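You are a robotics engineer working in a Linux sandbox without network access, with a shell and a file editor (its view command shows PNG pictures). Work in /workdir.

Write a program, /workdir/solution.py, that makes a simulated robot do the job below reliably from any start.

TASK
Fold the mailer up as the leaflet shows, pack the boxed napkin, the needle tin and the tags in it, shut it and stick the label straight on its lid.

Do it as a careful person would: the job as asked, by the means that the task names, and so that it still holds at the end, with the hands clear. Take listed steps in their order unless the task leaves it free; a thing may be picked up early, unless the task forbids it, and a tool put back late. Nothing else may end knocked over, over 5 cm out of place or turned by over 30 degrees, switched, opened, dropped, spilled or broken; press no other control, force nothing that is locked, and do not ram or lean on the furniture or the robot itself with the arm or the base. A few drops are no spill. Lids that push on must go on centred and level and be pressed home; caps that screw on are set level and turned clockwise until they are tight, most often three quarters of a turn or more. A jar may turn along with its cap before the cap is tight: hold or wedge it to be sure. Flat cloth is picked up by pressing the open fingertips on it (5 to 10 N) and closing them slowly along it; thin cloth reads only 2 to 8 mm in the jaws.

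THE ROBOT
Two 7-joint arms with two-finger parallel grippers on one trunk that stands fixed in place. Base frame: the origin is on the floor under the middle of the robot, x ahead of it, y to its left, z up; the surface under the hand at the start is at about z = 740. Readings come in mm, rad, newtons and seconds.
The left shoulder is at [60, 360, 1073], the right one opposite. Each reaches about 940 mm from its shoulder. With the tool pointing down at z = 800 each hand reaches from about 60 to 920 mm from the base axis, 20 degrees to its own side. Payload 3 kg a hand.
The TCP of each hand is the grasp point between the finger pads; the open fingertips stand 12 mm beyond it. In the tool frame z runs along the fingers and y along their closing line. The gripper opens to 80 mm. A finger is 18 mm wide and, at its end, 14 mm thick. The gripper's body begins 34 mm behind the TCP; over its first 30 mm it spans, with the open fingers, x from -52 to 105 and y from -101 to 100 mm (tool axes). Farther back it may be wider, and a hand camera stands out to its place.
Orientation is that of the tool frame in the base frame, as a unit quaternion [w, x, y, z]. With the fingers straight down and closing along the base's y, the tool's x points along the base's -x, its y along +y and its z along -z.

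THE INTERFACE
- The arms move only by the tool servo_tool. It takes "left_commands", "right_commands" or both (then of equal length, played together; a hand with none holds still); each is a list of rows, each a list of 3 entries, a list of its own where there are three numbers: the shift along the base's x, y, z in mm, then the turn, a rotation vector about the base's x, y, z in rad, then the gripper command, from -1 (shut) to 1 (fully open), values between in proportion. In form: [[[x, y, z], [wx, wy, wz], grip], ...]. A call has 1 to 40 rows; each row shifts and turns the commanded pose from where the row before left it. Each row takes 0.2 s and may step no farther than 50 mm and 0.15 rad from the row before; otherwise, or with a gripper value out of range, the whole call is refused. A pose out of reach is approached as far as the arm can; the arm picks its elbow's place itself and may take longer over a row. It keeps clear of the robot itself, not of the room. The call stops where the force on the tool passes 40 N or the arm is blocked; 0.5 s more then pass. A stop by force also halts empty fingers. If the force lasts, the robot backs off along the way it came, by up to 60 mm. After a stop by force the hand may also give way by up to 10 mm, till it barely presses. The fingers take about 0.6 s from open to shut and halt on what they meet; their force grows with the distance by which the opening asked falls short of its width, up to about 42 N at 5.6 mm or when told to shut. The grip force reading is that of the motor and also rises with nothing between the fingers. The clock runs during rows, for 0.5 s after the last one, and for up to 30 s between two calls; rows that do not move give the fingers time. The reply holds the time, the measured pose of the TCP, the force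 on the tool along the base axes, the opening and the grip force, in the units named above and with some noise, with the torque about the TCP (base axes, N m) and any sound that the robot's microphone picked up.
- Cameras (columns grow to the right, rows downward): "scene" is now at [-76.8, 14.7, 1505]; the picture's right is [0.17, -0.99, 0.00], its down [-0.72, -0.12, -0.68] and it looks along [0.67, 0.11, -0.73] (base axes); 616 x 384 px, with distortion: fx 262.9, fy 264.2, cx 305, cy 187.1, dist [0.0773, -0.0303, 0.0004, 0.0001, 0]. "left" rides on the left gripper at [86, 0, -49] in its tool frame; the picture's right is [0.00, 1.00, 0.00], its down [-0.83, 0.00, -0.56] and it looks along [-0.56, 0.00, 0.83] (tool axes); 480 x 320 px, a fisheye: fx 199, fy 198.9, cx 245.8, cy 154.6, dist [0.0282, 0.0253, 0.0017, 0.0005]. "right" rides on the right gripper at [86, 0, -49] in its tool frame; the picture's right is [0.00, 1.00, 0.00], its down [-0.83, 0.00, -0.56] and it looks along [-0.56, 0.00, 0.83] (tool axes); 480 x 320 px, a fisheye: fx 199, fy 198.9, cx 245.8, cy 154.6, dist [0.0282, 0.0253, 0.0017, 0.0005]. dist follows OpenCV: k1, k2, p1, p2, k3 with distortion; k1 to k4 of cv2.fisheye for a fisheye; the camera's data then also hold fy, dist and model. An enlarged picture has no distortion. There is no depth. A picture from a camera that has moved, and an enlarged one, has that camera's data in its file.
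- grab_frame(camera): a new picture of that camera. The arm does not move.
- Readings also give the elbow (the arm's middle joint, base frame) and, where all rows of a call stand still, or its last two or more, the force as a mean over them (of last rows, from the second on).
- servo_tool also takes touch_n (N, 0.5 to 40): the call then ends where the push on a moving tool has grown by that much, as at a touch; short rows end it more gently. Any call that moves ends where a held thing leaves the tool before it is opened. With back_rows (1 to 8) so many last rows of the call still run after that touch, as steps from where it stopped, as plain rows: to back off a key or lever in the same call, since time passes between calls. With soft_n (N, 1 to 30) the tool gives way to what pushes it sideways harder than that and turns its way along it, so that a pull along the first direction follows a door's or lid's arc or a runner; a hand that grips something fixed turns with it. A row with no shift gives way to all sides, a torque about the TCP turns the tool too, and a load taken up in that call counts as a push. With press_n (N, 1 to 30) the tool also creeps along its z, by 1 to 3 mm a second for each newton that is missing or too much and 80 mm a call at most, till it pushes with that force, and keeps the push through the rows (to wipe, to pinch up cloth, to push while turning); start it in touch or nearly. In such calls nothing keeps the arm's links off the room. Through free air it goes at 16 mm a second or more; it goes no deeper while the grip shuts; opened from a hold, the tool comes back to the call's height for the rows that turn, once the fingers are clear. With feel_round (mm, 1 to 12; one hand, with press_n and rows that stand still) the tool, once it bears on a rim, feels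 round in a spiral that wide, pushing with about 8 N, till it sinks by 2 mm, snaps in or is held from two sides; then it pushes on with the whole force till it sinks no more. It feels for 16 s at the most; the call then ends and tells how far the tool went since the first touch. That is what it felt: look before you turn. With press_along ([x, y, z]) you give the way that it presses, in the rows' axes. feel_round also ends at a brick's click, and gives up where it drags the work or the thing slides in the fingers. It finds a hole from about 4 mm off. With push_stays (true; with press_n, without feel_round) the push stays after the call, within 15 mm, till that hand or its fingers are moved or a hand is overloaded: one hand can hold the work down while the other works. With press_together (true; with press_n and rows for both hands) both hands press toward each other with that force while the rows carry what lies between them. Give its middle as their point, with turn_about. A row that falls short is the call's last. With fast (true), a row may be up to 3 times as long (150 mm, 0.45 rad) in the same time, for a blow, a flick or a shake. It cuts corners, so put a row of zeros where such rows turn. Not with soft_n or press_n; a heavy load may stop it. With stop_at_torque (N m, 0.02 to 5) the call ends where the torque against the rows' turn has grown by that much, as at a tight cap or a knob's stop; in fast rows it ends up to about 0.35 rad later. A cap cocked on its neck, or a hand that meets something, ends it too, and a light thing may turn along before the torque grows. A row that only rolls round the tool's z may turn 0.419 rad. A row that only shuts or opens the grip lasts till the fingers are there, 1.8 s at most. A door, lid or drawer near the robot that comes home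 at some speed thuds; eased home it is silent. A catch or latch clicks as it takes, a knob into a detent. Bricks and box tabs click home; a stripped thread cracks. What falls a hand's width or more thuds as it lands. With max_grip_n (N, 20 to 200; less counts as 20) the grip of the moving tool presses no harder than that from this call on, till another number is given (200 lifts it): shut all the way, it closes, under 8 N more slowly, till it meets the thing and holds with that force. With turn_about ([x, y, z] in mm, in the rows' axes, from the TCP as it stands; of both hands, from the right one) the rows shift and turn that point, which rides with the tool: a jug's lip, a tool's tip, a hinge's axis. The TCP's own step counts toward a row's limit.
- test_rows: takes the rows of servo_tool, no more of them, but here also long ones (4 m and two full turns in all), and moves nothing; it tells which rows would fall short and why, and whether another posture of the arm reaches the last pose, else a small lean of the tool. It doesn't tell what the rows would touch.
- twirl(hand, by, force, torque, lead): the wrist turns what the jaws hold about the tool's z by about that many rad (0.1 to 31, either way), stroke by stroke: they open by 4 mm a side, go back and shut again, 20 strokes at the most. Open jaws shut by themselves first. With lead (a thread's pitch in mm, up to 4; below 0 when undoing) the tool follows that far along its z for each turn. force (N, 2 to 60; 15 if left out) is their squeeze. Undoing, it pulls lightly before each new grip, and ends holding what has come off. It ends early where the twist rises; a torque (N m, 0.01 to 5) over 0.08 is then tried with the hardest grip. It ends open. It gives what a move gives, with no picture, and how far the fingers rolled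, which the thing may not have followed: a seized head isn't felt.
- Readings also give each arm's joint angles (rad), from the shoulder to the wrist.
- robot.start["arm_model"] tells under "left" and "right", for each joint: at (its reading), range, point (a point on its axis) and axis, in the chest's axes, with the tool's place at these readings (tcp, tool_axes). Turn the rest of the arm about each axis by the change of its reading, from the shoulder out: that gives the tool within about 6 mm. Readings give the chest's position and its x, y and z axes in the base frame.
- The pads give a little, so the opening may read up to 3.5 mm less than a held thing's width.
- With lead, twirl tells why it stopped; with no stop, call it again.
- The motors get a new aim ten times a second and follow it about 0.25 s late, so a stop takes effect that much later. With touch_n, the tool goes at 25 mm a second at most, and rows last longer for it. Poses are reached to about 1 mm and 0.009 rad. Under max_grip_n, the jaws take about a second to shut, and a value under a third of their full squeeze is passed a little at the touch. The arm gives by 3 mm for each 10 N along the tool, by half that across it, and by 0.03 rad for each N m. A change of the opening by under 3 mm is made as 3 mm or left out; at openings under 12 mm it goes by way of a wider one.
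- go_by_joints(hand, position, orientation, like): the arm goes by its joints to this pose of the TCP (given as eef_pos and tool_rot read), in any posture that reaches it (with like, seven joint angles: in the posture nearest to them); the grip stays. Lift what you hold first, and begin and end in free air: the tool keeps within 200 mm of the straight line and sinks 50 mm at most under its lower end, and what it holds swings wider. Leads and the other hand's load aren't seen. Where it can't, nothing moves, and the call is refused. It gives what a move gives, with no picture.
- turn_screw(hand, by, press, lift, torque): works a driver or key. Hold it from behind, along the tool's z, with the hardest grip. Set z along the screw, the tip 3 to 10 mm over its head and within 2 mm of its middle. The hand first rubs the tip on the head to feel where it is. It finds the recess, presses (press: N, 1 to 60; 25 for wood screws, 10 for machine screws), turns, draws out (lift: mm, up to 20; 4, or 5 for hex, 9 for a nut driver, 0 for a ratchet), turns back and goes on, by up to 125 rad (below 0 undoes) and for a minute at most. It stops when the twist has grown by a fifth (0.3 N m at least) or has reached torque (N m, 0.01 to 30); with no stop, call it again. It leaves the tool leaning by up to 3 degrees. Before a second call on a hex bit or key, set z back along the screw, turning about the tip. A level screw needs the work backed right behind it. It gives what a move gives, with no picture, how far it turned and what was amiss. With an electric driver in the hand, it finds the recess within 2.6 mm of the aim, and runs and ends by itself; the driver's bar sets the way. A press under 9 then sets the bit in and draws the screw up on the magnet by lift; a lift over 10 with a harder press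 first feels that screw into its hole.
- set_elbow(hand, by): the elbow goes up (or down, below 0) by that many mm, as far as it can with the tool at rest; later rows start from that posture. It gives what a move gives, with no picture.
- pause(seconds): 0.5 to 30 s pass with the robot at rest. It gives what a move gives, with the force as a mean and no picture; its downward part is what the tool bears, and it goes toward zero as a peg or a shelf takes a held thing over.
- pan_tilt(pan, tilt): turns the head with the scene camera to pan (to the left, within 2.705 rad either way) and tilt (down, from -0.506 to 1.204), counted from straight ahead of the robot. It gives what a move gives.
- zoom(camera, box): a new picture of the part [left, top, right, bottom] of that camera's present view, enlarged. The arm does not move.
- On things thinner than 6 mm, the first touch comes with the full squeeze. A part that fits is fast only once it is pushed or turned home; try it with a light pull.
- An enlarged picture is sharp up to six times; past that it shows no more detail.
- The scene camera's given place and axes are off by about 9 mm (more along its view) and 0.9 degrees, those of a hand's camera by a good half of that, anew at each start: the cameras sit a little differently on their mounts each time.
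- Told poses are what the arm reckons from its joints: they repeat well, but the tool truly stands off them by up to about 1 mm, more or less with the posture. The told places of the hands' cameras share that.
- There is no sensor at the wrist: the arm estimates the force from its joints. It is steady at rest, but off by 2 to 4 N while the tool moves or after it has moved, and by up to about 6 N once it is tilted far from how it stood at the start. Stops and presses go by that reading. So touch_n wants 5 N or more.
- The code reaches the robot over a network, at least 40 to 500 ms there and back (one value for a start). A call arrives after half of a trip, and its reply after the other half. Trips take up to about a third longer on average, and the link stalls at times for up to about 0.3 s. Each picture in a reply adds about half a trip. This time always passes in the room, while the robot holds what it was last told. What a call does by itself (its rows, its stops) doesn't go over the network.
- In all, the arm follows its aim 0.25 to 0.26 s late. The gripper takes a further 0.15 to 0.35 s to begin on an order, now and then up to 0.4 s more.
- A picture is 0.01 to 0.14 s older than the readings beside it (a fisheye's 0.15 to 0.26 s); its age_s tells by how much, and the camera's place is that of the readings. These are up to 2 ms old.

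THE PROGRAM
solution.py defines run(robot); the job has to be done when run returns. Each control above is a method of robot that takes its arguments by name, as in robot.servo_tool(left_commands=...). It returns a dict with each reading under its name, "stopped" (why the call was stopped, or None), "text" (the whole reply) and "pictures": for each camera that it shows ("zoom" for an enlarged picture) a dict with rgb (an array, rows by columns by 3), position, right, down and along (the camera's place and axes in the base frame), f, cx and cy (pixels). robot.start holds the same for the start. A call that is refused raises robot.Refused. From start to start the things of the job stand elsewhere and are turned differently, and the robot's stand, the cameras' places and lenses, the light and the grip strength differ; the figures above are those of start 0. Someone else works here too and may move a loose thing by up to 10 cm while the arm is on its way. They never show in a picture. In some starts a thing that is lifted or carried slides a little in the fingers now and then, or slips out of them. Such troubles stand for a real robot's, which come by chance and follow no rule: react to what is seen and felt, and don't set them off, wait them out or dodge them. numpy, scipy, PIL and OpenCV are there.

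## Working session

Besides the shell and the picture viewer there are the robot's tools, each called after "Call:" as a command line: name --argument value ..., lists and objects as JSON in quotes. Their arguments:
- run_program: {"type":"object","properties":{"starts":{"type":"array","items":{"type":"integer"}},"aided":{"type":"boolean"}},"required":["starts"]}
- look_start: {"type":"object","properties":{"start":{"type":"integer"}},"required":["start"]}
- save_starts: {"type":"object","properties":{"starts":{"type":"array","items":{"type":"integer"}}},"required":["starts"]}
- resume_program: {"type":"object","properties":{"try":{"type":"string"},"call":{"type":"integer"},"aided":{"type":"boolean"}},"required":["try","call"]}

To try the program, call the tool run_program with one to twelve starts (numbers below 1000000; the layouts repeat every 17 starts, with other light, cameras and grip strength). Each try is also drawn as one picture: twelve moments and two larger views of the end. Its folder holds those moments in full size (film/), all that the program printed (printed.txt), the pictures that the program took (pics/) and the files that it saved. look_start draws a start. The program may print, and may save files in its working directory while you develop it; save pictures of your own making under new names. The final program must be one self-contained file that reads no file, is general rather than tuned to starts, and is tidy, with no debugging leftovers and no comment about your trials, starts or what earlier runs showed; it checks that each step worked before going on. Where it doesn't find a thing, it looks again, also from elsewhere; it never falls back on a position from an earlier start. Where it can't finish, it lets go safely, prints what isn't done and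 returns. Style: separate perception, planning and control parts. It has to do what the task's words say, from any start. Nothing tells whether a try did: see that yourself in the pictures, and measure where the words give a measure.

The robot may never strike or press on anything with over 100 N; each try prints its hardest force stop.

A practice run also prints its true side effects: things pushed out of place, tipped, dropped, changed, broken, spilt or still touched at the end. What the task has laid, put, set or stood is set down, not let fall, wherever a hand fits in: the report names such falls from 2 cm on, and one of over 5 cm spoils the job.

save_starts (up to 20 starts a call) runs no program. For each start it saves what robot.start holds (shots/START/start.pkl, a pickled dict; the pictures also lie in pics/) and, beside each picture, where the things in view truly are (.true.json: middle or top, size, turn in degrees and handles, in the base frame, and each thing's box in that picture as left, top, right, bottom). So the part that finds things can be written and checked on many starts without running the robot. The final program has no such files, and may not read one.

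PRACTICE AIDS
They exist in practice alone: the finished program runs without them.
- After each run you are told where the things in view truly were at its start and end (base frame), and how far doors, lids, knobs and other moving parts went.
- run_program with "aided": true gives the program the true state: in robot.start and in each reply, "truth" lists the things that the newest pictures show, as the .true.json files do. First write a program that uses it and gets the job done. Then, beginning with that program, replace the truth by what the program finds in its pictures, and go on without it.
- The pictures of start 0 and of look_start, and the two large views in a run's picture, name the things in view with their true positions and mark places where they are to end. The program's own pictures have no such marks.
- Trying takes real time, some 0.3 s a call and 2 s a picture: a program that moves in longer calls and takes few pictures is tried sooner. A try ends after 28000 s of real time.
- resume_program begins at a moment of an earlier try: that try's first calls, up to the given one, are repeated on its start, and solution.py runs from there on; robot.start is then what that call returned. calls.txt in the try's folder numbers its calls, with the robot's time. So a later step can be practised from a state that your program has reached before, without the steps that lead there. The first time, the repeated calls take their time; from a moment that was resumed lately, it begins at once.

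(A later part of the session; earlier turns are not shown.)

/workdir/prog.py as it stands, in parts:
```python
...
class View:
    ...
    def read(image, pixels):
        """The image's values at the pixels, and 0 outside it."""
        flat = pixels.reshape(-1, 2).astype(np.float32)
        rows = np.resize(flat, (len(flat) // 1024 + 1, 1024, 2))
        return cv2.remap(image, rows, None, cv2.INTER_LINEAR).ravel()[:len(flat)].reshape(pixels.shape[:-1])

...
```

```bash
cd /workdir && cat src/p2_perception.py src/p3_planning.py
```

```text
# =============================================================================
# Perception
# =============================================================================

TEAL, WOOD = 0.12, -0.065
WOOD_COLOUR = np.array([1.25, 1.0, 0.75])
MOUNT_SPREAD = np.array([6, 6, 10, 0.6, 0.6, 0.6])


class Camera:
    """What is learnt about a camera: its colour gains and the errors of its told place and tilt."""

    def __init__(self, picture):
        self.gains, self.errors = np.ones(3), np.zeros(6)
        view = View(self, picture)
        pixels = view.project(grid(np.arange(480, 900, 10), np.arange(-550, 600, 10), [TABLE_Z]))
        colours = np.stack([view.read(channel, pixels) for channel in view.channels], -1)
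        colours = colours[colours.sum(1) > 120]
        if len(colours) > 100:
            shares = colours / colours.mean(1, keepdims=True)
            warmth = shares[:, 0] - shares[:, 2]
            self.gains = WOOD_COLOUR / np.median(shares[warmth > np.percentile(warmth, 55)], 0)


class View:
    """A picture with its colour maps. An enlarged picture names the whole one that it is a part of."""

    def __init__(self, camera, picture, whole=None):
        self.camera, self.picture, self.place = camera, picture, np.array(picture["position"])
        self.axes = np.array([picture["right"], picture["down"], picture["along"]])
        self.carrier = self.axes if whole is None else whole.axes
        self.channels = red, green, blue = cv2.split((picture["rgb"] * camera.gains).astype(np.float32))
        self.shape = red.shape
        self.light = (red + green + blue) / 3
        self.cyan = (green + blue) / 2 - red
        total = cv2.GaussianBlur(3 * self.light, (0, 0), 0.7) + 12
        self.teal = cv2.GaussianBlur(self.cyan, (0, 0), 0.7) / total
        self.yellow = cv2.GaussianBlur((red + green) / 2 - blue, (0, 0), 0.7) / total

    @property
    def position(self):
        return self.place + self.camera.errors[:3] @ self.carrier

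    def onto(self, origin, axes):
        """The same picture, as if the plane with this origin and these axes were the table."""
        view = copy.copy(self)
        view.place = (self.place - origin) @ axes + BASE.origin
        view.axes, view.carrier = self.axes @ axes, self.carrier @ axes
        return view

    def project(self, points):
        tilt = turn(self.camera.errors[3:] @ self.carrier, 1.0)
        x, y, z = np.moveaxis((np.asarray(points, float) - self.position) @ (tilt @ self.axes.T), -1, 0)
        lens = self.picture
        if lens.get("model") == "fisheye":
            radius = np.maximum(np.hypot(x, y), 1e-9)
            angle = np.minimum(np.arctan2(radius, z), 1.7)
            scale = angle * np.polyval([*lens["dist"][3::-1], 1], angle ** 2) / radius
            a, b = x * scale, y * scale
        else:
            a, b = (np.clip(v / np.maximum(z, 1.0), -1.5, 1.5) for v in (x, y))
            if lens.get("dist") is not None:
                k1, k2, p1, p2, k3 = lens["dist"]
                r2 = a * a + b * b
                scale = np.polyval([k3, k2, k1, 1], r2)
                a, b = (a * scale + 2 * p1 * a * b + p2 * (r2 + 2 * a * a),
                        b * scale + 2 * p2 * a * b + p1 * (r2 + 2 * b * b))
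        return np.stack([a, b], -1) * (lens["f"], lens.get("fy", lens["f"])) + (lens["cx"], lens["cy"])

    def scale(self, points):
        """Pixels to a millimetre at the points."""
        return self.picture["f"] / np.linalg.norm(points - self.position, axis=-1)

    @staticmethod
    def read(image, pixels):
        """The image's values at the pixels, and 0 outside it."""
        flat = pixels.reshape(-1, 2).astype(np.float32)
        rows = np.resize(flat, (len(flat) // 1024 + 1, 1024, 2))
        return cv2.remap(image, rows, None, cv2.INTER_LINEAR).ravel()[:len(flat)].reshape(pixels.shape[:-1])

    def cover(self, polygons):
        """A mask of the pixels that polygons in space cover."""
        mask = np.zeros(self.shape, np.float32)
        for polygon in polygons:
            cv2.fillPoly(mask, [np.round(self.project(polygon) * 16).astype(np.int32)], 1.0, shift=4)
        return mask

    def verdict(self, points):
        """1 where the card's colour shows at the points, -1 for the table's, else 0."""
        teal = self.read(self.teal, self.project(points))
        return (teal > TEAL) * 1.0 - (teal < WOOD)


class Outline:
    """The mailer's silhouette as one view ought to show it, matched with the edges that it does show."""

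    def __init__(self, view, frame, folds, reach):
        mailer = Mailer(folds)
        faces = np.array([frame.to_base(mailer.rim(height=k * Mailer.CARD / 2)) for k in (-1, 1)])
        pixels = view.project(faces)
        middle = view.project(frame.to_base(mailer.rim()))
        ahead = mailer.points(Mailer.OWNER, Mailer.RIM + Mailer.OUTWARD[:, ::-1] * (1, -1))
        normal = unit(view.project(frame.to_base(ahead)) - middle)[:, ::-1] * (1, -1)
        outward = view.project(frame.to_base(mailer.rim(outside=1.0))) - middle
        normal *= np.sign((normal * outward).sum(1))[:, None]
        face = (pixels * normal).sum(-1).argmax(0)
        pixels = pixels[face, np.arange(len(face))]
        scale = view.scale(faces[0])
        cover = view.cover(rim[Mailer.OWNER == k] for rim in faces for k in range(len(Mailer.PANELS)))

        def beside(image, steps):
            return view.read(image, pixels[:, None] + normal[:, None] * steps[..., None])

        margin = np.maximum(3.0, 3.5 * scale)[:, None]
        free = beside(cover, margin * (0.7, 1.5)).max(1) < 0.5
        inner, outer = beside(view.teal, margin * (-1, 1)).T
        self.wrong = free & ((inner < WOOD) & (beside(cover, -1.5 * margin)[:, 0] > 0.5) | (outer > TEAL))
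        self.right = free & (inner > TEAL) & (outer < WOOD)

        span = int(reach * scale.max()) + 6
        steps = np.arange(-span, span + 1.0)[None]
        teal, cyan = beside(view.teal, steps), beside(view.cyan, steps)
        edge = ((teal[:, :-7] > TEAL) & (teal[:, 1:-6] > TEAL) & (teal[:, 6:-1] < WOOD) & (teal[:, 7:] < WOOD)
                & (cyan[:, 3:-4] + cyan[:, 3:-4] >= cyan[:, :-7] + cyan[:, 7:])
                & (cyan[:, 4:-3] + cyan[:, 4:-3] < cyan[:, :-7] + cyan[:, 7:]))
        first = np.where(edge, np.abs(steps[:, 3:-4] + 0.5), np.inf).argmin(1)
        window = np.take_along_axis(cyan, first[:, None] + np.arange(8), 1)
        high, low = window[:, :2].mean(1), window[:, 6:].mean(1)
        gap = steps[0, first] + 1.6 + (window[:, 2:6] - low[:, None]).sum(1) / np.maximum(high - low, 1.0)
        self.found = free & edge.any(1) & (np.abs(gap) < reach * scale + 1.0)

        self.view, self.normal = view, normal[self.found]
        self.height = ((face - 0.5) * Mailer.CARD)[self.found]
        self.edge = ((pixels * normal).sum(1) + gap)[self.found]
        self.noise = np.hypot(0.35, 0.5 * scale[self.found])

    def errors(self, frame, mailer):
        points = mailer.points(Mailer.OWNER[self.found], Mailer.RIM[self.found], self.height)
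        return ((self.view.project(frame.to_base(points)) * self.normal).sum(1) - self.edge) / self.noise


class Sighting(NamedTuple):
    """The mailer as it was seen: how many outline points agree, and the share that do not."""

    frame: Frame
    folds: dict
    support: int
    misfit: float

    @property
    def trusted(self):
        return self.support >= 25 and self.misfit < 0.2


def fit_mailer(views, frame, folds, loose=None, calibrate=(), reaches=(14, 9, 5, 3)):
    """Fit the mailer's place to the views, and with it the folds in loose (name: spread) and some cameras' errors."""
    loose = loose or {}
    prior = np.array([*frame, *(folds.get(name, 0.0) for name in loose), *np.zeros(6 * len(calibrate))])
    spread = np.array([8, 8, 3, *loose.values(), *np.tile(MOUNT_SPREAD, len(calibrate))])
    guess = np.concatenate([prior[:3 + len(loose)], *(camera.errors for camera in calibrate)])

    def unpack(values):
        for camera, errors in zip(calibrate, values[3 + len(loose):].reshape(-1, 6)):
            camera.errors = errors
        return Frame(*values[:3]), {**folds, **dict(zip(loose, values[3:]))}

    def residuals(values, outlines, tolerance):
        place, angles = unpack(values)
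        mailer = Mailer(angles)
        seen = np.concatenate([outline.errors(place, mailer) for outline in outlines])
        return np.concatenate([tolerance * np.arcsinh(seen / tolerance), (values - prior) / spread])

    for reach in reaches:
        outlines = [Outline(view, *unpack(guess), reach) for view in views]
        guess = least_squares(residuals, guess, args=(outlines, reach / 3), x_scale=spread, max_nfev=6).x
    place, angles = unpack(guess)
    outlines = [Outline(view, place, angles, reaches[-1]) for view in views]
    right, wrong = sum(o.right.sum() for o in outlines), sum(o.wrong.sum() for o in outlines)
    return Sighting(place, angles, right, wrong / max(right + wrong, 1))


def panels(frame, folds, outside=0.0):
    """The outlines of the mailer's panels in space."""
    rim = frame.to_base(Mailer(folds).rim(outside))
    return [rim[Mailer.OWNER == k] for k in range(len(Mailer.PANELS))]


def agreement(views, frame, folds):
    """Pixels of card less pixels of table under the mailer's silhouette."""
    polygons = panels(frame, folds)
    return sum((view.cover(polygons) * ((view.teal > TEAL) * 1.0 - (view.teal < WOOD))).sum() for view in views)


def search_mailer(views, folds, frames):
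    """The row of frames that best puts the mailer's outline between teal and table."""
    mailer = Mailer(folds)
    inside, outside = mailer.rim(outside=-9.0)[::4], mailer.rim(outside=12.0)[::2]
    score = np.zeros(len(frames))
    for view in views:
        typical = Frame(*np.median(frames, 0))
        cover = view.cover(panels(typical, folds))
        around = outside[view.read(cover, view.project(typical.to_base(outside))) < 0.5]
        for part in np.array_split(np.arange(len(frames)), len(frames) // 2000 + 1):
            score[part] += view.verdict(to_base_all(frames[part], inside)).mean(1)
            score[part] -= view.verdict(to_base_all(frames[part], around)).sum(1) / max(len(around), 1)
    return Frame(*frames[score.argmax()])


def find_blank(view):
    """The flat blank anywhere on the table, or None."""
    cells = grid(np.arange(250, 1050, 10), np.arange(-600, 750, 10), [TABLE_Z])
    teal = (view.verdict(cells) > 0).reshape(80, -1).astype(np.uint8)
    count, _, stats, centres = cv2.connectedComponentsWithStats(cv2.erode(teal, np.ones((5, 5))))
    if count < 2:
        return None
    column, row = centres[1 + stats[1:, cv2.CC_STAT_AREA].argmax()]
    near = np.arange(-108, 109, 12)
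    coarse = search_mailer([view], {}, grid(250 + 10 * row + near, -600 + 10 * column + near, np.arange(-180, 180, 6)))
    sighting = fit_mailer([view], coarse, {}, reaches=(25, 18, 12, 8))
    return sighting.frame if sighting.support >= 60 and sighting.misfit < 0.35 else None


def likeness(view, name):
    """For each pixel, from -1 to 1: does it look like that thing?"""
    wood = view.light[(view.teal < WOOD) & (view.yellow > 0.08)]
    light = view.light / (np.percentile(wood, 70) if len(wood) > 200 else np.percentile(view.light, 80))
    pale = [(0.06 - view.yellow) / 0.03, (view.teal + 0.07) / 0.03]
    signs = {"board": [(view.teal + 0.04) / 0.04],
             "feeder": [(0.5 - light) / 0.1, (0.1 - view.teal) / 0.03, (0.03 - view.yellow) / 0.03],
             "tags": [(view.yellow - 0.175) / 0.035],
             "needle tin": [(view.teal - 0.105) / 0.04],
             "boxed napkin": [(0.014 - view.teal) / 0.02, (light - 0.5) / 0.1, *pale],
             "label": [(0.07 - view.teal) / 0.05, (light - 0.72) / 0.25, *pale]}[name]
    return np.clip(np.min(signs, 0), -1, 1).astype(np.float32)


def block_scores(view, image, block, frames, bands):
    """For each row of frames, from -1 to 1: how well the block's silhouette fits the image."""
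    rim, outward = block.rim(max(block.length / 10, 2 * bands[0]))
    edge = to_base_all(frames, np.column_stack([rim, np.full(len(rim), block.top)]))
    out = to_base_all(frames, np.column_stack([rim + outward, np.full(len(rim), block.top)])) - edge
    edge[..., 2] -= (((view.position - edge) * out).sum(-1) > 0) * (block.top - block.bottom)
    pixels = view.project(edge)
    across = view.project(edge + out) - pixels
    steps = [view.read(image, pixels - band * across) - view.read(image, pixels + band * across) for band in bands]
    return np.mean(steps, (0, 2)) / 2


def find_block(views, name, block, span=12.0, turns=8.0, ignored=()):
    """The block at its best place within span and turns of where it was, and how well it fits there.

    What shows within the ignored polygons is taken for something else. Of the tin, only the lid is coloured.
    """
    images = [np.minimum(likeness(view, name), 1 - 2 * view.cover(ignored)) for view in views]
    bottom, block = block.bottom, block._replace(bottom=block.top - 2) if name == "needle tin" else block
    step = min(block.width / 6, max(span / 4, 1.5))
    while True:
        turn_step = np.degrees(step / (0.5 * max(block.length, block.width)))
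        shifts = step * np.arange(-np.ceil(span / step), np.ceil(span / step) + 1)
        frames = block.frame + grid(shifts, shifts, np.linspace(-turns, turns, 1 + 2 * round(turns / turn_step)))
        bands = (max(1.0, step), max(2.5, 2 * step))
        scores = np.concatenate([np.mean([block_scores(view, image, block, part, bands)
                                          for view, image in zip(views, images)], 0)
                                 for part in np.array_split(frames, len(frames) // 4000 + 1)])
        block = block._replace(frame=Frame(*frames[scores.argmax()]))
        if step < 0.6:
            scores = [block_scores(view, image, block, [block.frame], (3.0, 5.0)) for view, image in zip(views, images)]
            return block._replace(bottom=bottom), np.mean(scores)
        span, turns, step = 1.5 * step, min(turns, 1.5 * turn_step), step / 2.5


def find_board(views):
    """The likeliest place of the order board, with its y toward the feeder, and how well it fits there."""
    patches = [(view, likeness(view, name), sign, points) for view in views for name, sign, points in (
        ("feeder", 1, grid((-44, 44), (52, 95, 140), [FEEDER_TOP])),
        ("feeder", 1, grid((-20, 20), (108, 140), [FEEDER_TOP])),
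        ("label", 1, grid((-12, 12), (28, 50, 72), [FEEDER_TOP])),
        ("board", 1, grid((-80, 0, 80), (-145, -90), [BOARD_TOP])),
        ("board", -1, grid((-115, 115), (-170, -100), [0])))]

    def pattern(frames):
        return sum(sign * view.read(image, view.project(to_base_all(frames, points))).mean(1)
                   for view, image, sign, points in patches) / len(patches)

    options = []
    for yaw in range(-180, 180, 30):
        frames = grid(np.arange(380, 900, 12), np.arange(-500, 100, 12), (yaw - 10, yaw, yaw + 10))
        board = Block(Frame(*frames[pattern(frames).argmax()]), 190.0, 320.0, 0.0, BOARD_TOP)
        board, outline = find_block(views, "board", board, span=24, turns=12)
        inside = pattern(board.frame + grid((-10, -5, 0, 5, 10), (-10, -5, 0, 5, 10), [0])).max()
        options.append((board, (inside + outline) / 2))
    return max(options, key=lambda option: option[1])


class Room:
    """A map of the table: its front edge, and how far each spot is from walls and things other than the job's."""

    CELL, CORNER, SIZE = 8.0, np.array([200.0, -900.0]), (120, 205)

    def __init__(self, scene, views, blank, board):
        cells = grid(*(self.CORNER[k] + self.CELL * np.arange(self.SIZE[k]) for k in (0, 1)), [TABLE_Z])
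        x, y = cells[:, :2].T.reshape(2, *self.SIZE)
        near_blank = cv2.dilate(self._paint(blank.to_base(Mailer({}).rim()), Mailer.OWNER), np.ones((5, 5))) > 0
        near_board = board.distance(cells).reshape(self.SIZE) < 30
        lit = scene.read(scene.light * (scene.teal < WOOD), scene.project(cells)).reshape(self.SIZE)
        profile = np.percentile(lit[:, np.abs(y[0]) < 560], 70, axis=1)
        self.edge = x[np.argmax(profile > 0.78 * np.median(profile[40:70])), 0]
        wood = np.any([view.verdict(cells) < 0 for view in views], 0).reshape(self.SIZE)
        taken = ~(wood | near_blank | near_board)
        first = np.argmax(x[:, 0] > self.edge + 30)
        taken[:first] = taken[first] & (y[0] < -400)
        taken = cv2.morphologyEx(taken.astype(np.uint8), cv2.MORPH_OPEN, np.ones((4, 4)))
        labels = cv2.connectedComponents(taken)[1]
        tall = (taken > 0) & np.isin(labels, np.concatenate([labels[-1], labels[:, 0]]))
        self._to_any, self._to_tall = self._distances(taken > 0), self._distances(tall)

    def _paint(self, points, owners):
        mask = np.zeros(self.SIZE, np.uint8)
        for owner in set(owners):
            cv2.fillPoly(mask, [np.round(self._cells(points[owners == owner])).astype(np.int32)], 1)
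        return mask

    def _cells(self, points):
        return ((points[..., :2] - self.CORNER) / self.CELL)[..., ::-1]

    def _distances(self, mask):
        outside, inside = (cv2.distanceTransform(part.astype(np.uint8), cv2.DIST_L2, 5) for part in (~mask, mask))
        return (outside - inside - 0.5) * self.CELL

    def clearance(self, points):
        cells = np.clip(self._cells(points), 0, np.array(self.SIZE[::-1]) - 1)
        over_flat_things = np.maximum(View.read(self._to_any, cells), 3 * (points[..., 2] - TABLE_Z - 10))
        return np.minimum(View.read(self._to_tall, cells), over_flat_things)


# =============================================================================
# Planning: the hands and arms
# =============================================================================

TIP, CAMERA = (0.0, 0.0, 12.0), (86.0, 0.0, -49.0)
FINGER_HALF, FINGER_THICK, FINGER_POINTS = 8.7, 14.0, 20
WRIST_RADIUS, WRIST_BULGE = 58.0, 90.0
FINGERS_DOWN = np.array([[0.0, -1, 0], [-1, 0, 0], [0, 0, -1]])


def tool(spin=0.0, lean_x=0.0, lean_y=0.0):
    """Fingers down. At spin 0 they close along x and the camera looks toward y; the hand's body leans to x and y."""
    return rx(-lean_y) @ ry(lean_x) @ rz(spin) @ FINGERS_DOWN


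def touching(point, axes, width=None, part=TIP):
    """The pose that puts a part of the hand (in tool axes) on the point."""
    return Pose(np.asarray(point, float) - axes @ np.asarray(part, float), axes, width)


def standing(point, axes, width=0.0):
    """The pose that puts the lowest edge or corner of the fingertips on the point."""
    low = -np.sign(axes[2, :2]) * (np.abs(axes[2, :2]) > 0.03) * (FINGER_HALF, width / 2 + FINGER_THICK)
    return touching(point, axes, width, (*low, TIP[2]))


def hand_points(pose):
    """Points on the outside of a hand: fingers, body, back box, camera and wrist."""
    half = (pose.width or 0.0) / 2
    points = np.concatenate([
        grid((-9, 9), (-half - 14, -half, half, half + 14), (12, 0)),
        grid((-10, 10), (-half - 25, half + 25), (-15,)),
        grid((-23, 23), np.linspace(-101, 101, 9), (-34,)),
        grid((-30, 30), np.linspace(-101, 101, 5), (-52, -100)),
        grid((-54,), (-20, 20), (-47, -84)),
        grid((77, 110), (-15, 15), (-49, -85)),
        grid((-35, 35), (-35, 35), (-150, -220))])
    return pose.position + points @ pose.axes.T


def lowest(pose):
    return hand_points(pose)[:, 2].min()


class Stance(NamedTuple):
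    """An arm's span from shoulder to wrist, and its wrist's bend (as a sine), roll and housing (by its two ends)."""

    span: np.ndarray
    bend: np.ndarray
    roll: np.ndarray
    housing: np.ndarray


class Arm:
    """An arm's kinematics, from the model that the robot gives."""

    def __init__(self, start, hand):
        model = start["arm_model"][hand]
        chest, axes = np.array(start["chest position"]), np.array(start["chest axes"])
        self.rest, self.limits = np.array(model["at"]), np.array(model["range"])
        self.points, self.axes = chest + np.array(model["point"]) @ axes, np.array(model["axis"]) @ axes
        self.tcp, self.tool = chest + np.array(model["tcp"]) @ axes, (np.array(model["tool_axes"]) @ axes).T
        self.mirror = 1 if hand == "left" else -1
        self.shoulder, elbow, wrist = self.points[[1, 3, 5]]
        self.upper_arm, self.forearm = np.linalg.norm(elbow - self.shoulder), np.linalg.norm(wrist - elbow)
        self.hand_length = (self.tcp - wrist) @ self.tool[:, 2]
        self.wrist_offset = np.linalg.norm(np.cross(self.tcp - wrist, self.tool[:, 2]))

    def forward(self, angles):
        rotation, shift, points, axes = np.eye(3), np.zeros(3), [], []
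        for point, axis, angle in zip(self.points, self.axes, np.degrees(angles - self.rest)):
            points.append(rotation @ point + shift)
            axes.append(rotation @ axis)
            step = turn(axis, angle)
            shift, rotation = shift + rotation @ (point - step @ point), rotation @ step
        return Pose(rotation @ self.tcp + shift, rotation @ self.tool), np.array(points), np.array(axes)

    def solve(self, pose, angles, margin=0.05):
        """Joint angles near the given ones that reach the pose, or None."""
        low, high = self.limits[:, 0] + margin, self.limits[:, 1] - margin
        angles = np.clip(angles, low, high)
        for _ in range(40):
            now, points, axes = self.forward(angles)
            error = np.concatenate([(pose.position - now.position) / 300,
                                    cv2.Rodrigues(pose.axes @ now.axes.T)[0].ravel()])
            if np.abs(error).max() < 2e-3:
                return angles
            jacobian = np.hstack([np.cross(axes, now.position - points) / 300, axes]).T
            for _ in range(2):
                step = jacobian.T @ np.linalg.solve(jacobian @ jacobian.T + 2e-3 * np.eye(6), error)
                jacobian[:, (angles + step < low) | (angles + step > high)] = 0
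            angles = np.clip(angles + step * min(1.0, 0.4 / max(np.abs(step).max(), 1e-9)), low, high)
        return None

    def room(self, angles):
        """How far the joints are from their stops, and the elbow and wrist from being stretched or low, in rad."""
        points = self.forward(angles)[1]
        stretch = self.upper_arm + self.forearm - np.linalg.norm(points[5] - self.shoulder)
        return min(np.abs(angles[:, None] - self.limits).min(), stretch / 100,
                   (points[3, 2] - self.shoulder[2] + 60) / 300, (points[5, 2] - TABLE_Z - 100) / 100)

    def upright(self, positions, axes):
        """How the arm stands for the poses, with its elbow up."""
        along = axes[..., 2]
        flange = positions - self.hand_length * along - self.shoulder
        radial = unit(flange * (1, 1, 0))

        def across(direction):
            return unit(direction - (direction * along).sum(-1, keepdims=True) * along)

        wrist = flange - self.wrist_offset * across(radial)
        span = np.linalg.norm(wrist, axis=-1)
        corner = (span ** 2 + self.forearm ** 2 - self.upper_arm ** 2) / (2 * span * self.forearm)
        pitch = (np.arcsin(wrist[..., 2] / span) - np.arccos(np.clip(corner, -1, 1)))[..., None]
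        forearm = np.cos(pitch) * unit(wrist * (1, 1, 0)) + np.sin(pitch) * np.array([0, 0, 1])
        side = across(forearm + 0.3 * radial)
        roll = -self.mirror * np.arctan2((side * axes[..., 1]).sum(-1), -(side * axes[..., 0]).sum(-1))
        middle = self.limits[6].mean()
        joint = self.shoulder + flange - self.wrist_offset * side
        return Stance(span, (forearm * across(radial)).sum(-1), middle + wrap(roll - middle, 2 * np.pi),
                      np.stack([joint, joint + WRIST_BULGE * np.cross(side, along)], -2))

    def strain(self, positions, axes):
        """0 for poses in easy reach, and over 1 where they get out of reach."""
        span, bend, roll, _ = self.upright(positions, axes)
        roll_room = np.diff(self.limits[6])[0] / 2 - np.abs(roll - self.limits[6].mean())
        shortfalls = ((span - (self.upper_arm + self.forearm - 32)) / 25, (265 - span) / 35,
                      (-0.15 - bend) / 0.25, (0.2 - roll_room) / 0.15)
        return sum(np.maximum(shortfall, 0) ** 2 for shortfall in shortfalls)

    def posture(self, pose):
        """Roughly the joint angles for the pose with the elbow up."""
        x, y, _ = pose.position - self.hand_length * pose.axes[:, 2] - self.shoulder
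        return np.array([-self.mirror * np.arctan2(y, x), 0.3, 0, 2.1, 0, 0.9, self.upright(*pose[:2]).roll])
```

```bash
cd /workdir && cat > unused.py <<'E'
import ast,re,collections,builtins,symtable
s=open('prog.py').read(); t=ast.parse(s)
loads=collections.Counter()
for n in ast.walk(t):
    if isinstance(n,ast.Name) and isinstance(n.ctx,ast.Load): loads[n.id]+=1
    if isinstance(n,ast.Attribute) and isinstance(n.ctx,ast.Load): loads[n.attr]+=1
for n in ast.walk(t):
    if isinstance(n,(ast.FunctionDef,ast.ClassDef)) and not loads[n.name] and not n.name.startswith('__'): print('def',n.name,n.lineno)
    if isinstance(n,ast.Name) and isinstance(n.ctx,ast.Store) and not loads[n.id] and n.id!='_': print('name',n.id,n.lineno)
    if isinstance(n,ast.Attribute) and isinstance(n.ctx,ast.Store) and not loads[n.attr]: print('attr',n.attr,n.lineno)
    if isinstance(n,ast.FunctionDef):
        used={m.id for m in ast.walk(n) if isinstance(m,ast.Name) and isinstance(m.ctx,ast.Load)}
        for a in n.args.args:
            if a.arg not in used and a.arg!='self': print('arg',n.name,a.arg)
        for m in ast.walk(n):
            if isinstance(m,ast.Name) and isinstance(m.ctx,ast.Store) and m.id not in used and m.id!='_': print('local',n.name,m.id)
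top=symtable.symtable(s,'p','exec'); names={x.get_name() for x in top.get_symbols() if x.is_assigned() or x.is_imported() or x.is_namespace()}|set(dir(builtins))
def walk(tb):
    for x in tb.get_symbols():
        if x.is_global() and x.is_referenced() and x.get_name() not in names: print('undefined',tb.get_name(),x.get_name())
    for c in tb.get_children(): walk(c)
walk(top)
E
python3 unused.py; cmp prog.py solution.py && echo same; cp solution.py sol_v1.py
```

```text
def run 2471
same
```

Call:
run_program --starts '[68,69,70,71,72,73,74,75,76,77,78,79]'

```text
start 68: the program ran to its end; ended at 1585 s after 869 calls; force stops 2, the hardest at 40 N; side effects: none; picture: runs/111_start68/film.png
truly, at the start (base frame, mm): mailer middle [513.0, 305.0, 741.0], turned -132.0 degrees; boxed napkin middle [731.0, -139.0, 754.0], turned 103.0 degrees; mailer inside top [516.0, 302.0, 743.0], turned -132.0 degrees; needle tin middle [819.0, -171.0, 754.0], turned 96.0 degrees; tags middle [801.0, -77.0, 754.0], turned 105.0 degrees; label middle [637.0, -156.0, 821.0], turned 101.0 degrees; label feeder middle [593.0, -165.0, 783.0], turned 101.0 degrees; mailer left outer wall middle [594.0, 395.0, 741.0], turned to -0.0 degrees (shut 90.0, open 0.0); mailer left wall top middle [618.0, 421.0, 741.0], turned to -0.0 degrees (shut 90.0, open 0.0); mailer left front ear middle [524.0, 440.0, 741.0], turned to -0.0 degrees (shut 90.0, open 0.0); mailer left back ear middle [647.0, 329.0, 741.0], turned to 0.0 degrees (shut 90.0, open 0.0); order board middle [687.0, -147.0, 743.0], turned 101.0 degrees; mailer left inner wall middle [642.0, 447.0, 741.0], turned to -0.0 degrees (shut 90.0, open 0.0); mailer front wall middle [451.0, 360.0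, 741.0], turned to 0.0 degrees (shut 90.0, open 0.0); mailer back wall middle [576.0, 248.0, 741.0], turned to -0.0 degrees (shut 90.0, open 0.0); mailer left lid wing middle [704.0, 268.0, 741.0], turned to 0.0 degrees (shut 90.0, open 0.0)
truly, at the end (base frame, mm): mailer middle [546.0, 200.0, 741.0], turned -59.0 degrees; label middle [553.0, 182.0, 806.0], turned -59.0 degrees; label feeder middle [592.0, -165.0, 783.0], turned 101.0 degrees; mailer left wall top middle [503.0, 273.0, 807.0], turned to 79.9 degrees (shut 90.0, open 0.0); mailer left outer wall middle [501.0, 276.0, 774.0], turned to 89.7 degrees (shut 90.0, open 0.0); mailer left inner wall middle [505.0, 270.0, 776.0], turned to 99.4 degrees (shut 90.0, open 0.0); mailer left lid wing middle [509.0, 265.0, 781.0], turned to 95.4 degrees (shut 90.0, open 0.0); mailer left front ear middle [478.0, 258.0, 773.0], turned to 89.5 degrees (shut 90.0, open 0.0); order board middle [687.0, -147.0, 743.0], turned 101.0 degrees; mailer lid middle [547.0, 200.0, 804.0], turned to 91.5 degrees (shut 90.0, open 0.0)
truly, parts that move: mailer left outer wall turns from 90 (shut) to 0 (open) degrees: -0 at the start, -2.2 to 90.5 on the way, 89.7 at the end; mailer left wall top turns from 90 (shut) to 0 (open) degrees: -0 at the start, -1.5 to 82.9 on the way, 79.9 at the end; mailer left front ear turns from 90 (shut) to 0 (open) degrees: -0 at the start, -55.7 to 153 on the way, 89.5 at the end; mailer left back ear turns from 90 (shut) to 0 (open) degrees: 0 at the start, -33.4 to 150.2 on the way, 89.5 at the end; mailer left inner wall turns from 90 (shut) to 0 (open) degrees: -0 at the start, -26.7 to 154.5 on the way, 99.4 at the end; mailer front wall turns from 90 (shut) to 0 (open) degrees: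 0 at the start, 0 to 155 on the way, 89.2 at the end; mailer back wall turns from 90 (shut) to 0 (open) degrees: -0 at the start, -0.1 to 149.5 on the way, 91.2 at the end; mailer left lid wing turns from 90 (shut) to 0 (open) degrees: 0 at the start, 0 to 171.3 on the way, 95.4 at the end
Trying to crease the left inner wall: the blank did not follow the hands.
The job is done.

start 69: the program ran to its end; ended at 1466 s after 850 calls; force stops 1, the hardest at 40 N; side effects: none; picture: runs/111_start69/film.png
truly, at the start (base frame, mm): mailer middle [528.0, 368.0, 741.0], turned -149.0 degrees; boxed napkin middle [515.0, -180.0, 754.0], turned -52.0 degrees; mailer inside top [530.0, 364.0, 743.0], turned -149.0 degrees; needle tin middle [422.0, -188.0, 754.0], turned -59.0 degrees; tags middle [478.0, -266.0, 754.0], turned -50.0 degrees; label middle [592.0, -124.0, 821.0], turned -54.0 degrees; label feeder middle [629.0, -98.0, 783.0], turned -54.0 degrees; order board middle [551.0, -154.0, 743.0], turned -54.0 degrees; mailer back wall middle [571.0, 295.0, 741.0], turned to -0.0 degrees (shut 90.0, open 0.0); mailer lid middle [614.0, 225.0, 741.0], turned to -0.0 degrees (shut 90.0, open 0.0); mailer left back ear middle [663.0, 353.0, 741.0], turned to 0.0 degrees (shut 90.0, open 0.0); mailer left lid wing middle [700.0, 278.0, 741.0], turned to 0.0 degrees (shut 90.0, open 0.0); mailer left outer wall middle [631.0, 430.0, 741.0], turned to -0.0 degrees (shut 90.0, open 0.0); mailer tuck flap middle [655.0, 158.0, 741.0], turned to -0.0 degrees (shut 90.0, open 0.0); mailer right back ear middle [479.0, 241.0, 741.0], turned to 0.0 degrees (shut 90.0, open 0.0); mailer right lid wing middle [528.0, 173.0, 741.0], turned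 to 0.0 degrees (shut 90.0, open 0.0)
truly, at the end (base frame, mm): mailer middle [586.0, 246.0, 741.0], turned -95.0 degrees; boxed napkin middle [575.0, 246.0, 751.0], turned 85.0 degrees; needle tin middle [578.0, 241.0, 767.0], turned 86.0 degrees; tags middle [578.0, 242.0, 783.0], turned 85.0 degrees; label middle [592.0, -124.0, 821.0], turned -54.0 degrees; order board middle [551.0, -154.0, 743.0], turned -54.0 degrees; mailer left lid wing middle [595.0, 319.0, 834.0], turned to 98.1 degrees (shut 90.0, open 0.0); mailer left wall top middle [593.0, 331.0, 807.0], turned to 89.8 degrees (shut 90.0, open 0.0); mailer tuck flap middle [551.0, 249.0, 885.0], turned to 61.9 degrees (shut 90.0, open 0.0); mailer left outer wall middle [593.0, 335.0, 774.0], turned to 89.6 degrees (shut 90.0, open 0.0); mailer left inner wall middle [593.0, 327.0, 775.0], turned to 89.5 degrees (shut 90.0, open 0.0); label feeder middle [629.0, -98.0, 783.0], turned -54.0 degrees; mailer lid middle [608.0, 244.0, 848.0], turned to 33.8 degrees (shut 90.0, open 0.0); mailer front wall middle [535.0, 250.0, 774.0], turned to 90.7 degrees (shut 90.0, open 0.0)
truly, parts that move: mailer back wall turns from 90 (shut) to 0 (open) degrees: -0 at the start, -0.1 to 153.1 on the way, 90.9 at the end; mailer lid turns from 90 (shut) to 0 (open) degrees: -0 at the start, -140 to 86.7 on the way, 33.8 at the end; mailer left back ear turns from 90 (shut) to 0 (open) degrees: 0 at the start, -47.5 to 153.6 on the way, 89.5 at the end; mailer left lid wing turns from 90 (shut) to 0 (open) degrees: 0 at the start, 0 to 170.1 on the way, 98.1 at the end; mailer left outer wall turns from 90 (shut) to 0 (open) degrees: -0 at the start, -4.1 to 90.5 on the way, 89.6 at the end; mailer tuck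 flap turns from 90 (shut) to 0 (open) degrees: -0 at the start, -0 to 115 on the way, 61.9 at the end; mailer right back ear turns from 90 (shut) to 0 (open) degrees: 0 at the start, -25.3 to 152.5 on the way, 89.5 at the end; mailer right lid wing turns from 90 (shut) to 0 (open) degrees: 0 at the start, 0 to 172 on the way, 93.6 at the end
Trying to shut the lid: the lid has not stayed shut.
Trying to shut the lid: the lid has not stayed shut.
Trying to shut the lid: the lid has not stayed shut.
Trying to shut the lid: the lid has not stayed shut.
Not done: shut the lid; lay the label on the lid; press the label on.

start 70: the program ran to its end; ended at 1496 s after 795 calls; force stops 1, the hardest at 40 N; side effects: none; picture: runs/111_start70/film.png
truly, at the start (base frame, mm): mailer middle [549.0, 282.0, 741.0], turned -97.0 degrees; boxed napkin middle [702.0, -109.0, 754.0], turned 179.0 degrees; mailer inside top [553.0, 282.0, 743.0], turned -97.0 degrees; needle tin middle [754.0, -31.0, 754.0], turned 172.0 degrees; tags middle [658.0, -27.0, 754.0], turned -179.0 degrees; label middle [698.0, -204.0, 821.0], turned 177.0 degrees; mailer front wall middle [466.0, 292.0, 741.0], turned to 0.0 degrees (shut 90.0, open 0.0); mailer back wall middle [633.0, 272.0, 741.0], turned to -0.0 degrees (shut 90.0, open 0.0); mailer right outer wall middle [535.0, 162.0, 741.0], turned to -0.0 degrees (shut 90.0, open 0.0); mailer right front ear middle [455.0, 185.0, 741.0], turned to -0.0 degrees (shut 90.0, open 0.0); mailer left outer wall middle [564.0, 402.0, 741.0], turned to -0.0 degrees (shut 90.0, open 0.0); mailer left front ear middle [480.0, 399.0, 741.0], turned to -0.0 degrees (shut 90.0, open 0.0); mailer right back ear middle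 [619.0, 166.0, 741.0], turned to 0.0 degrees (shut 90.0, open 0.0); mailer left back ear middle [644.0, 379.0, 741.0], turned to 0.0 degrees (shut 90.0, open 0.0); mailer right wall top middle [531.0, 126.0, 741.0], turned to -0.0 degrees (shut 90.0, open 0.0); label feeder middle [695.0, -250.0, 783.0], turned 177.0 degrees
truly, at the end (base frame, mm): label middle [525.0, 193.0, 806.0], turned -89.0 degrees; mailer left wall top middle [526.0, 298.0, 807.0], turned to 89.8 degrees (shut 90.0, open 0.0); label feeder middle [696.0, -250.0, 783.0], turned 177.0 degrees; mailer left outer wall middle [526.0, 301.0, 774.0], turned to 89.6 degrees (shut 90.0, open 0.0); mailer left inner wall middle [526.0, 294.0, 775.0], turned to 89.6 degrees (shut 90.0, open 0.0); order board middle [700.0, -154.0, 743.0], turned 177.0 degrees; mailer lid middle [527.0, 213.0, 804.0], turned to 91.5 degrees (shut 90.0, open 0.0); mailer front wall middle [475.0, 212.0, 774.0], turned to 89.2 degrees (shut 90.0, open 0.0); mailer tuck flap middle [478.0, 212.0, 773.0], turned to 88.1 degrees (shut 90.0, open 0.0)
truly, parts that move: mailer front wall turns from 90 (shut) to 0 (open) degrees: 0 at the start, 0 to 150.6 on the way, 89.2 at the end; mailer back wall turns from 90 (shut) to 0 (open) degrees: -0 at the start, -0.1 to 147.8 on the way, 91.1 at the end; mailer right outer wall turns from 90 (shut) to 0 (open) degrees: -0 at the start, -0.4 to 90.5 on the way, 89.6 at the end; mailer right front ear turns from 90 (shut) to 0 (open) degrees: -0 at the start, -38.2 to 160.9 on the way, 89.5 at the end; mailer left outer wall turns from 90 (shut) to 0 (open) degrees: -0 at the start, -1.7 to 90.5 on the way, 89.6 at the end; mailer left front ear turns from 90 (shut) to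 0 (open) degrees: -0 at the start, -38.2 to 165.4 on the way, 89.5 at the end; mailer right back ear turns from 90 (shut) to 0 (open) degrees: 0 at the start, -13.4 to 148.3 on the way, 89.5 at the end; mailer left back ear turns from 90 (shut) to 0 (open) degrees: 0 at the start, -27.8 to 153.9 on the way, 89.5 at the end
The job is done.

start 71: the program ran to its end; ended at 1384 s after 778 calls; force stops 0; side effects: none; picture: runs/111_start71/film.png
truly, at the start (base frame, mm): mailer middle [654.0, 202.0, 741.0], turned -67.0 degrees; boxed napkin middle [703.0, -327.0, 754.0], turned 69.0 degrees; mailer inside top [658.0, 203.0, 743.0], turned -67.0 degrees; needle tin middle [758.0, -403.0, 754.0], turned 62.0 degrees; tags middle [796.0, -314.0, 754.0], turned 71.0 degrees; label middle [616.0, -290.0, 821.0], turned 67.0 degrees; label feeder middle [574.0, -272.0, 783.0], turned 67.0 degrees; mailer front wall middle [577.0, 169.0, 741.0], turned to 0.0 degrees (shut 90.0, open 0.0); mailer right front ear middle [621.0, 71.0, 741.0], turned to -0.0 degrees (shut 90.0, open 0.0); mailer left front ear middle [536.0, 268.0, 741.0], turned to -0.0 degrees (shut 90.0, open 0.0); mailer right outer wall middle [702.0, 91.0, 741.0], turned to -0.0 degrees (shut 90.0, open 0.0); mailer right wall top middle [716.0, 58.0, 741.0], turned to -0.0 degrees (shut 90.0, open 0.0); mailer left outer wall middle [607.0, 313.0, 741.0], turned to -0.0 degrees (shut 90.0, open 0.0); mailer right inner wall middle [730.0, 25.0, 741.0], turned to -0.0 degrees (shut 90.0, open 0.0); order board middle [662.0, -309.0, 743.0], turned 67.0 degrees; mailer back wall middle [732.0, 235.0, 741.0], turned to -0.0 degrees (shut 90.0, open 0.0)
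truly, at the end (base frame, mm): mailer middle [540.0, 203.0, 741.0], turned -70.0 degrees; label middle [549.0, 184.0, 806.0], turned -69.0 degrees; label feeder middle [574.0, -272.0, 783.0], turned 67.0 degrees; order board middle [662.0, -309.0, 743.0], turned 67.0 degrees; mailer left wall top middle [511.0, 283.0, 807.0], turned to 77.5 degrees (shut 90.0, open 0.0); mailer left outer wall middle [510.0, 286.0, 774.0], turned to 89.7 degrees (shut 90.0, open 0.0); mailer left inner wall middle [512.0, 280.0, 776.0], turned to 101.7 degrees (shut 90.0, open 0.0); mailer left lid wing middle [516.0, 273.0, 781.0], turned to 98.9 degrees (shut 90.0, open 0.0); mailer lid middle [540.0, 203.0, 804.0], turned to 91.5 degrees (shut 90.0, open 0.0)
truly, parts that move: mailer front wall turns from 90 (shut) to 0 (open) degrees: 0 at the start, -0.1 to 151.8 on the way, 89.2 at the end; mailer right front ear turns from 90 (shut) to 0 (open) degrees: -0 at the start, -44.2 to 157 on the way, 89.4 at the end; mailer left front ear turns from 90 (shut) to 0 (open) degrees: -0 at the start, -44.2 to 160.1 on the way, 89.5 at the end; mailer right outer wall turns from 90 (shut) to 0 (open) degrees: -0 at the start, -0.1 to 90.5 on the way, 89.6 at the end; mailer right wall top turns from 90 (shut) to 0 (open) degrees: -0 at the start, -2.3 to 92.1 on the way, 89.2 at the end; mailer left outer wall turns from 90 (shut) to 0 (open) degrees: -0 at the start, -1.7 to 90.5 on the way, 89.7 at the end; mailer right inner wall turns from 90 (shut) to 0 (open) degrees: -0 at the start, -23.7 to 154.6 on the way, 90.1 at the end; mailer back wall turns from 90 (shut) to 0 (open) degrees: -0 at the start, -0.3 to 148.7 on the way, 91.2 at the end
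The job is done.

start 72: the program ran to its end; ended at 1533 s after 800 calls; force stops 0; side effects: none; picture: runs/111_start72/film.png
truly, at the start (base frame, mm): mailer middle [470.0, 223.0, 741.0], turned -41.0 degrees; boxed napkin middle [598.0, -157.0, 754.0], turned 114.0 degrees; mailer inside top [473.0, 226.0, 743.0], turned -41.0 degrees; needle tin middle [690.0, -171.0, 754.0], turned 107.0 degrees; tags middle [654.0, -82.0, 754.0], turned 116.0 degrees; label middle [509.0, -193.0, 821.0], turned 112.0 degrees; mailer right back ear middle [606.0, 216.0, 741.0], turned to 0.0 degrees (shut 90.0, open 0.0); mailer right outer wall middle [562.0, 144.0, 741.0], turned to -0.0 degrees (shut 90.0, open 0.0); mailer back wall middle [525.0, 287.0, 741.0], turned to -0.0 degrees (shut 90.0, open 0.0); mailer right lid wing middle [655.0, 284.0, 741.0], turned to 0.0 degrees (shut 90.0, open 0.0); mailer right wall top middle [589.0, 121.0, 741.0], turned to -0.0 degrees (shut 90.0, open 0.0); mailer right inner wall middle [616.0, 98.0, 741.0], turned to -0.0 degrees (shut 90.0, open 0.0); mailer lid middle [578.0, 349.0, 741.0], turned to -0.0 degrees (shut 90.0, open 0.0); mailer right front ear middle [498.0, 90.0, 741.0], turned to -0.0 degrees (shut 90.0, open 0.0); label feeder middle [467.0, -210.0, 783.0], turned 112.0 degrees; mailer front wall middle [416.0, 159.0, 741.0], turned to 0.0 degrees (shut 90.0, open 0.0)
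truly, at the end (base frame, mm): label middle [465.0, 183.0, 806.0], turned -89.0 degrees; label feeder middle [467.0, -210.0, 783.0], turned 112.0 degrees; order board middle [556.0, -174.0, 743.0], turned 112.0 degrees; mailer left wall top middle [465.0, 286.0, 807.0], turned to 85.0 degrees (shut 90.0, open 0.0); mailer left outer wall middle [465.0, 290.0, 774.0], turned to 89.6 degrees (shut 90.0, open 0.0); mailer left inner wall middle [465.0, 282.0, 775.0], turned to 94.3 degrees (shut 90.0, open 0.0); mailer lid middle [466.0, 201.0, 804.0], turned to 91.5 degrees (shut 90.0, open 0.0); teal stitched napkin middle [686.0, 752.0, 741.0], its own corners [[818.0, 631.0, 741.0], [809.0, 875.0, 742.0], [562.0, 868.0, 741.0], [571.0, 625.0, 743.0]], 100% lying open; mailer front wall middle [414.0, 201.0, 774.0], turned to 89.2 degrees (shut 90.0, open 0.0); mailer tuck flap middle [417.0, 201.0, 773.0], turned to 88.1 degrees (shut 90.0, open 0.0)
truly, parts that move: mailer right back ear turns from 90 (shut) to 0 (open) degrees: 0 at the start, -12.9 to 155.2 on the way, 89.5 at the end; mailer right outer wall turns from 90 (shut) to 0 (open) degrees: -0 at the start, -0 to 90.5 on the way, 89.6 at the end; mailer back wall turns from 90 (shut) to 0 (open) degrees: -0 at the start, -0.2 to 147.5 on the way, 91.2 at the end; mailer right lid wing turns from 90 (shut) to 0 (open) degrees: 0 at the start, 0 to 172 on the way, 97.4 at the end; mailer right wall top turns from 90 (shut) to 0 (open) degrees: -0 at the start, -2.4 to 87.5 on the way, 85.2 at the end; mailer right inner wall turns from 90 (shut) to 0 (open) degrees: -0 at the start, -25.2 to 154.6 on the way, 94.1 at the end; mailer lid turns from 90 (shut) to 0 (open) degrees: -0 at the start, -140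 to 91.5 on the way, 91.5 at the end; mailer right front ear turns from 90 (shut) to 0 (open) degrees: -0 at the start, -57.3 to 164.3 on the way, 89.7 at the end
The job is done.

start 73: the program ran to its end; ended at 1447 s after 772 calls; force stops 1, the hardest at 40 N; side effects: none; picture: runs/111_start73/film.png
truly, at the start (base frame, mm): mailer middle [540.0, 274.0, 741.0], turned -115.0 degrees; boxed napkin middle [523.0, -201.0, 754.0], turned -139.0 degrees; mailer inside top [544.0, 272.0, 743.0], turned -115.0 degrees; needle tin middle [509.0, -108.0, 754.0], turned -146.0 degrees; tags middle [435.0, -169.0, 754.0], turned -137.0 degrees; label middle [583.0, -275.0, 821.0], turned -141.0 degrees; label feeder middle [612.0, -310.0, 783.0], turned -141.0 degrees; order board middle [551.0, -236.0, 743.0], turned -141.0 degrees; mailer back wall middle [616.0, 238.0, 741.0], turned to -0.0 degrees (shut 90.0, open 0.0); mailer lid middle [691.0, 203.0, 741.0], turned to -0.0 degrees (shut 90.0, open 0.0); mailer left back ear middle [661.0, 336.0, 741.0], turned to 0.0 degrees (shut 90.0, open 0.0); mailer left lid wing middle [733.0, 294.0, 741.0], turned to 0.0 degrees (shut 90.0, open 0.0); mailer right back ear middle [569.0, 141.0, 741.0], turned to 0.0 degrees (shut 90.0, open 0.0); mailer right lid wing middle [647.0, 112.0, 741.0], turned to 0.0 degrees (shut 90.0, open 0.0); mailer tuck flap middle [762.0, 169.0, 741.0], turned to -0.0 degrees (shut 90.0, open 0.0); mailer left outer wall middle [592.0, 383.0, 741.0], turned to -0.0 degrees (shut 90.0, open 0.0)
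truly, at the end (base frame, mm): label middle [500.0, 178.0, 806.0], turned -90.0 degrees; label feeder middle [612.0, -310.0, 783.0], turned -141.0 degrees; order board middle [551.0, -236.0, 743.0], turned -141.0 degrees; mailer left wall top middle [500.0, 285.0, 807.0], turned to 87.6 degrees (shut 90.0, open 0.0); mailer left outer wall middle [500.0, 289.0, 774.0], turned to 89.6 degrees (shut 90.0, open 0.0); mailer left inner wall middle [500.0, 281.0, 775.0], turned to 91.8 degrees (shut 90.0, open 0.0); mailer lid middle [500.0, 200.0, 804.0], turned to 91.5 degrees (shut 90.0, open 0.0); mailer front wall middle [447.0, 200.0, 774.0], turned to 89.2 degrees (shut 90.0, open 0.0); mailer tuck flap middle [450.0, 200.0, 773.0], turned to 88.1 degrees (shut 90.0, open 0.0)
truly, parts that move: mailer back wall turns from 90 (shut) to 0 (open) degrees: -0 at the start, -0.1 to 149.2 on the way, 91.2 at the end; mailer lid turns from 90 (shut) to 0 (open) degrees: -0 at the start, -140 to 91.5 on the way, 91.5 at the end; mailer left back ear turns from 90 (shut) to 0 (open) degrees: 0 at the start, -31.8 to 153.4 on the way, 89.5 at the end; mailer left lid wing turns from 90 (shut) to 0 (open) degrees: 0 at the start, 0 to 170.9 on the way, 98.7 at the end; mailer right back ear turns from 90 (shut) to 0 (open) degrees: 0 at the start, -15.7 to 152.5 on the way, 89.5 at the end; mailer right lid wing turns from 90 (shut) to 0 (open) degrees: 0 at the start, 0 to 172 on the way, 94.8 at the end; mailer tuck flap turns from 90 (shut) to 0 (open) degrees: -0 at the start, -0 to 115 on the way, 88.1 at the end; mailer left outer wall turns from 90 (shut) to 0 (open) degrees: -0 at the start, -2.9 to 90.5 on the way, 89.6 at the end
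The job is done.

start 74: the program ran to its end; ended at 1584 s after 772 calls; force stops 0; side effects: none; picture: runs/111_start74/film.png
truly, at the start (base frame, mm): mailer middle [561.0, 249.0, 741.0], turned -45.0 degrees; boxed napkin middle [593.0, -126.0, 754.0], turned -173.0 degrees; mailer inside top [564.0, 252.0, 743.0], turned -45.0 degrees; needle tin middle [634.0, -42.0, 754.0], turned -180.0 degrees; tags middle [538.0, -51.0, 754.0], turned -171.0 degrees; label middle [602.0, -221.0, 821.0], turned -175.0 degrees; mailer front wall middle [502.0, 190.0, 741.0], turned to 0.0 degrees (shut 90.0, open 0.0); mailer left front ear middle [427.0, 267.0, 741.0], turned to -0.0 degrees (shut 90.0, open 0.0); mailer left outer wall middle [476.0, 335.0, 741.0], turned to -0.0 degrees (shut 90.0, open 0.0); label feeder middle [607.0, -267.0, 783.0], turned -175.0 degrees; mailer right front ear middle [578.0, 114.0, 741.0], turned to -0.0 degrees (shut 90.0, open 0.0); mailer back wall middle [621.0, 308.0, 741.0], turned to -0.0 degrees (shut 90.0, open 0.0); mailer right outer wall middle [646.0, 163.0, 741.0], turned to -0.0 degrees (shut 90.0, open 0.0); mailer left wall top middle [450.0, 360.0, 741.0], turned to -0.0 degrees (shut 90.0, open 0.0); mailer left back ear middle [544.0, 383.0, 741.0], turned to 0.0 degrees (shut 90.0, open 0.0); order board middle [598.0, -171.0, 743.0], turned -175.0 degrees
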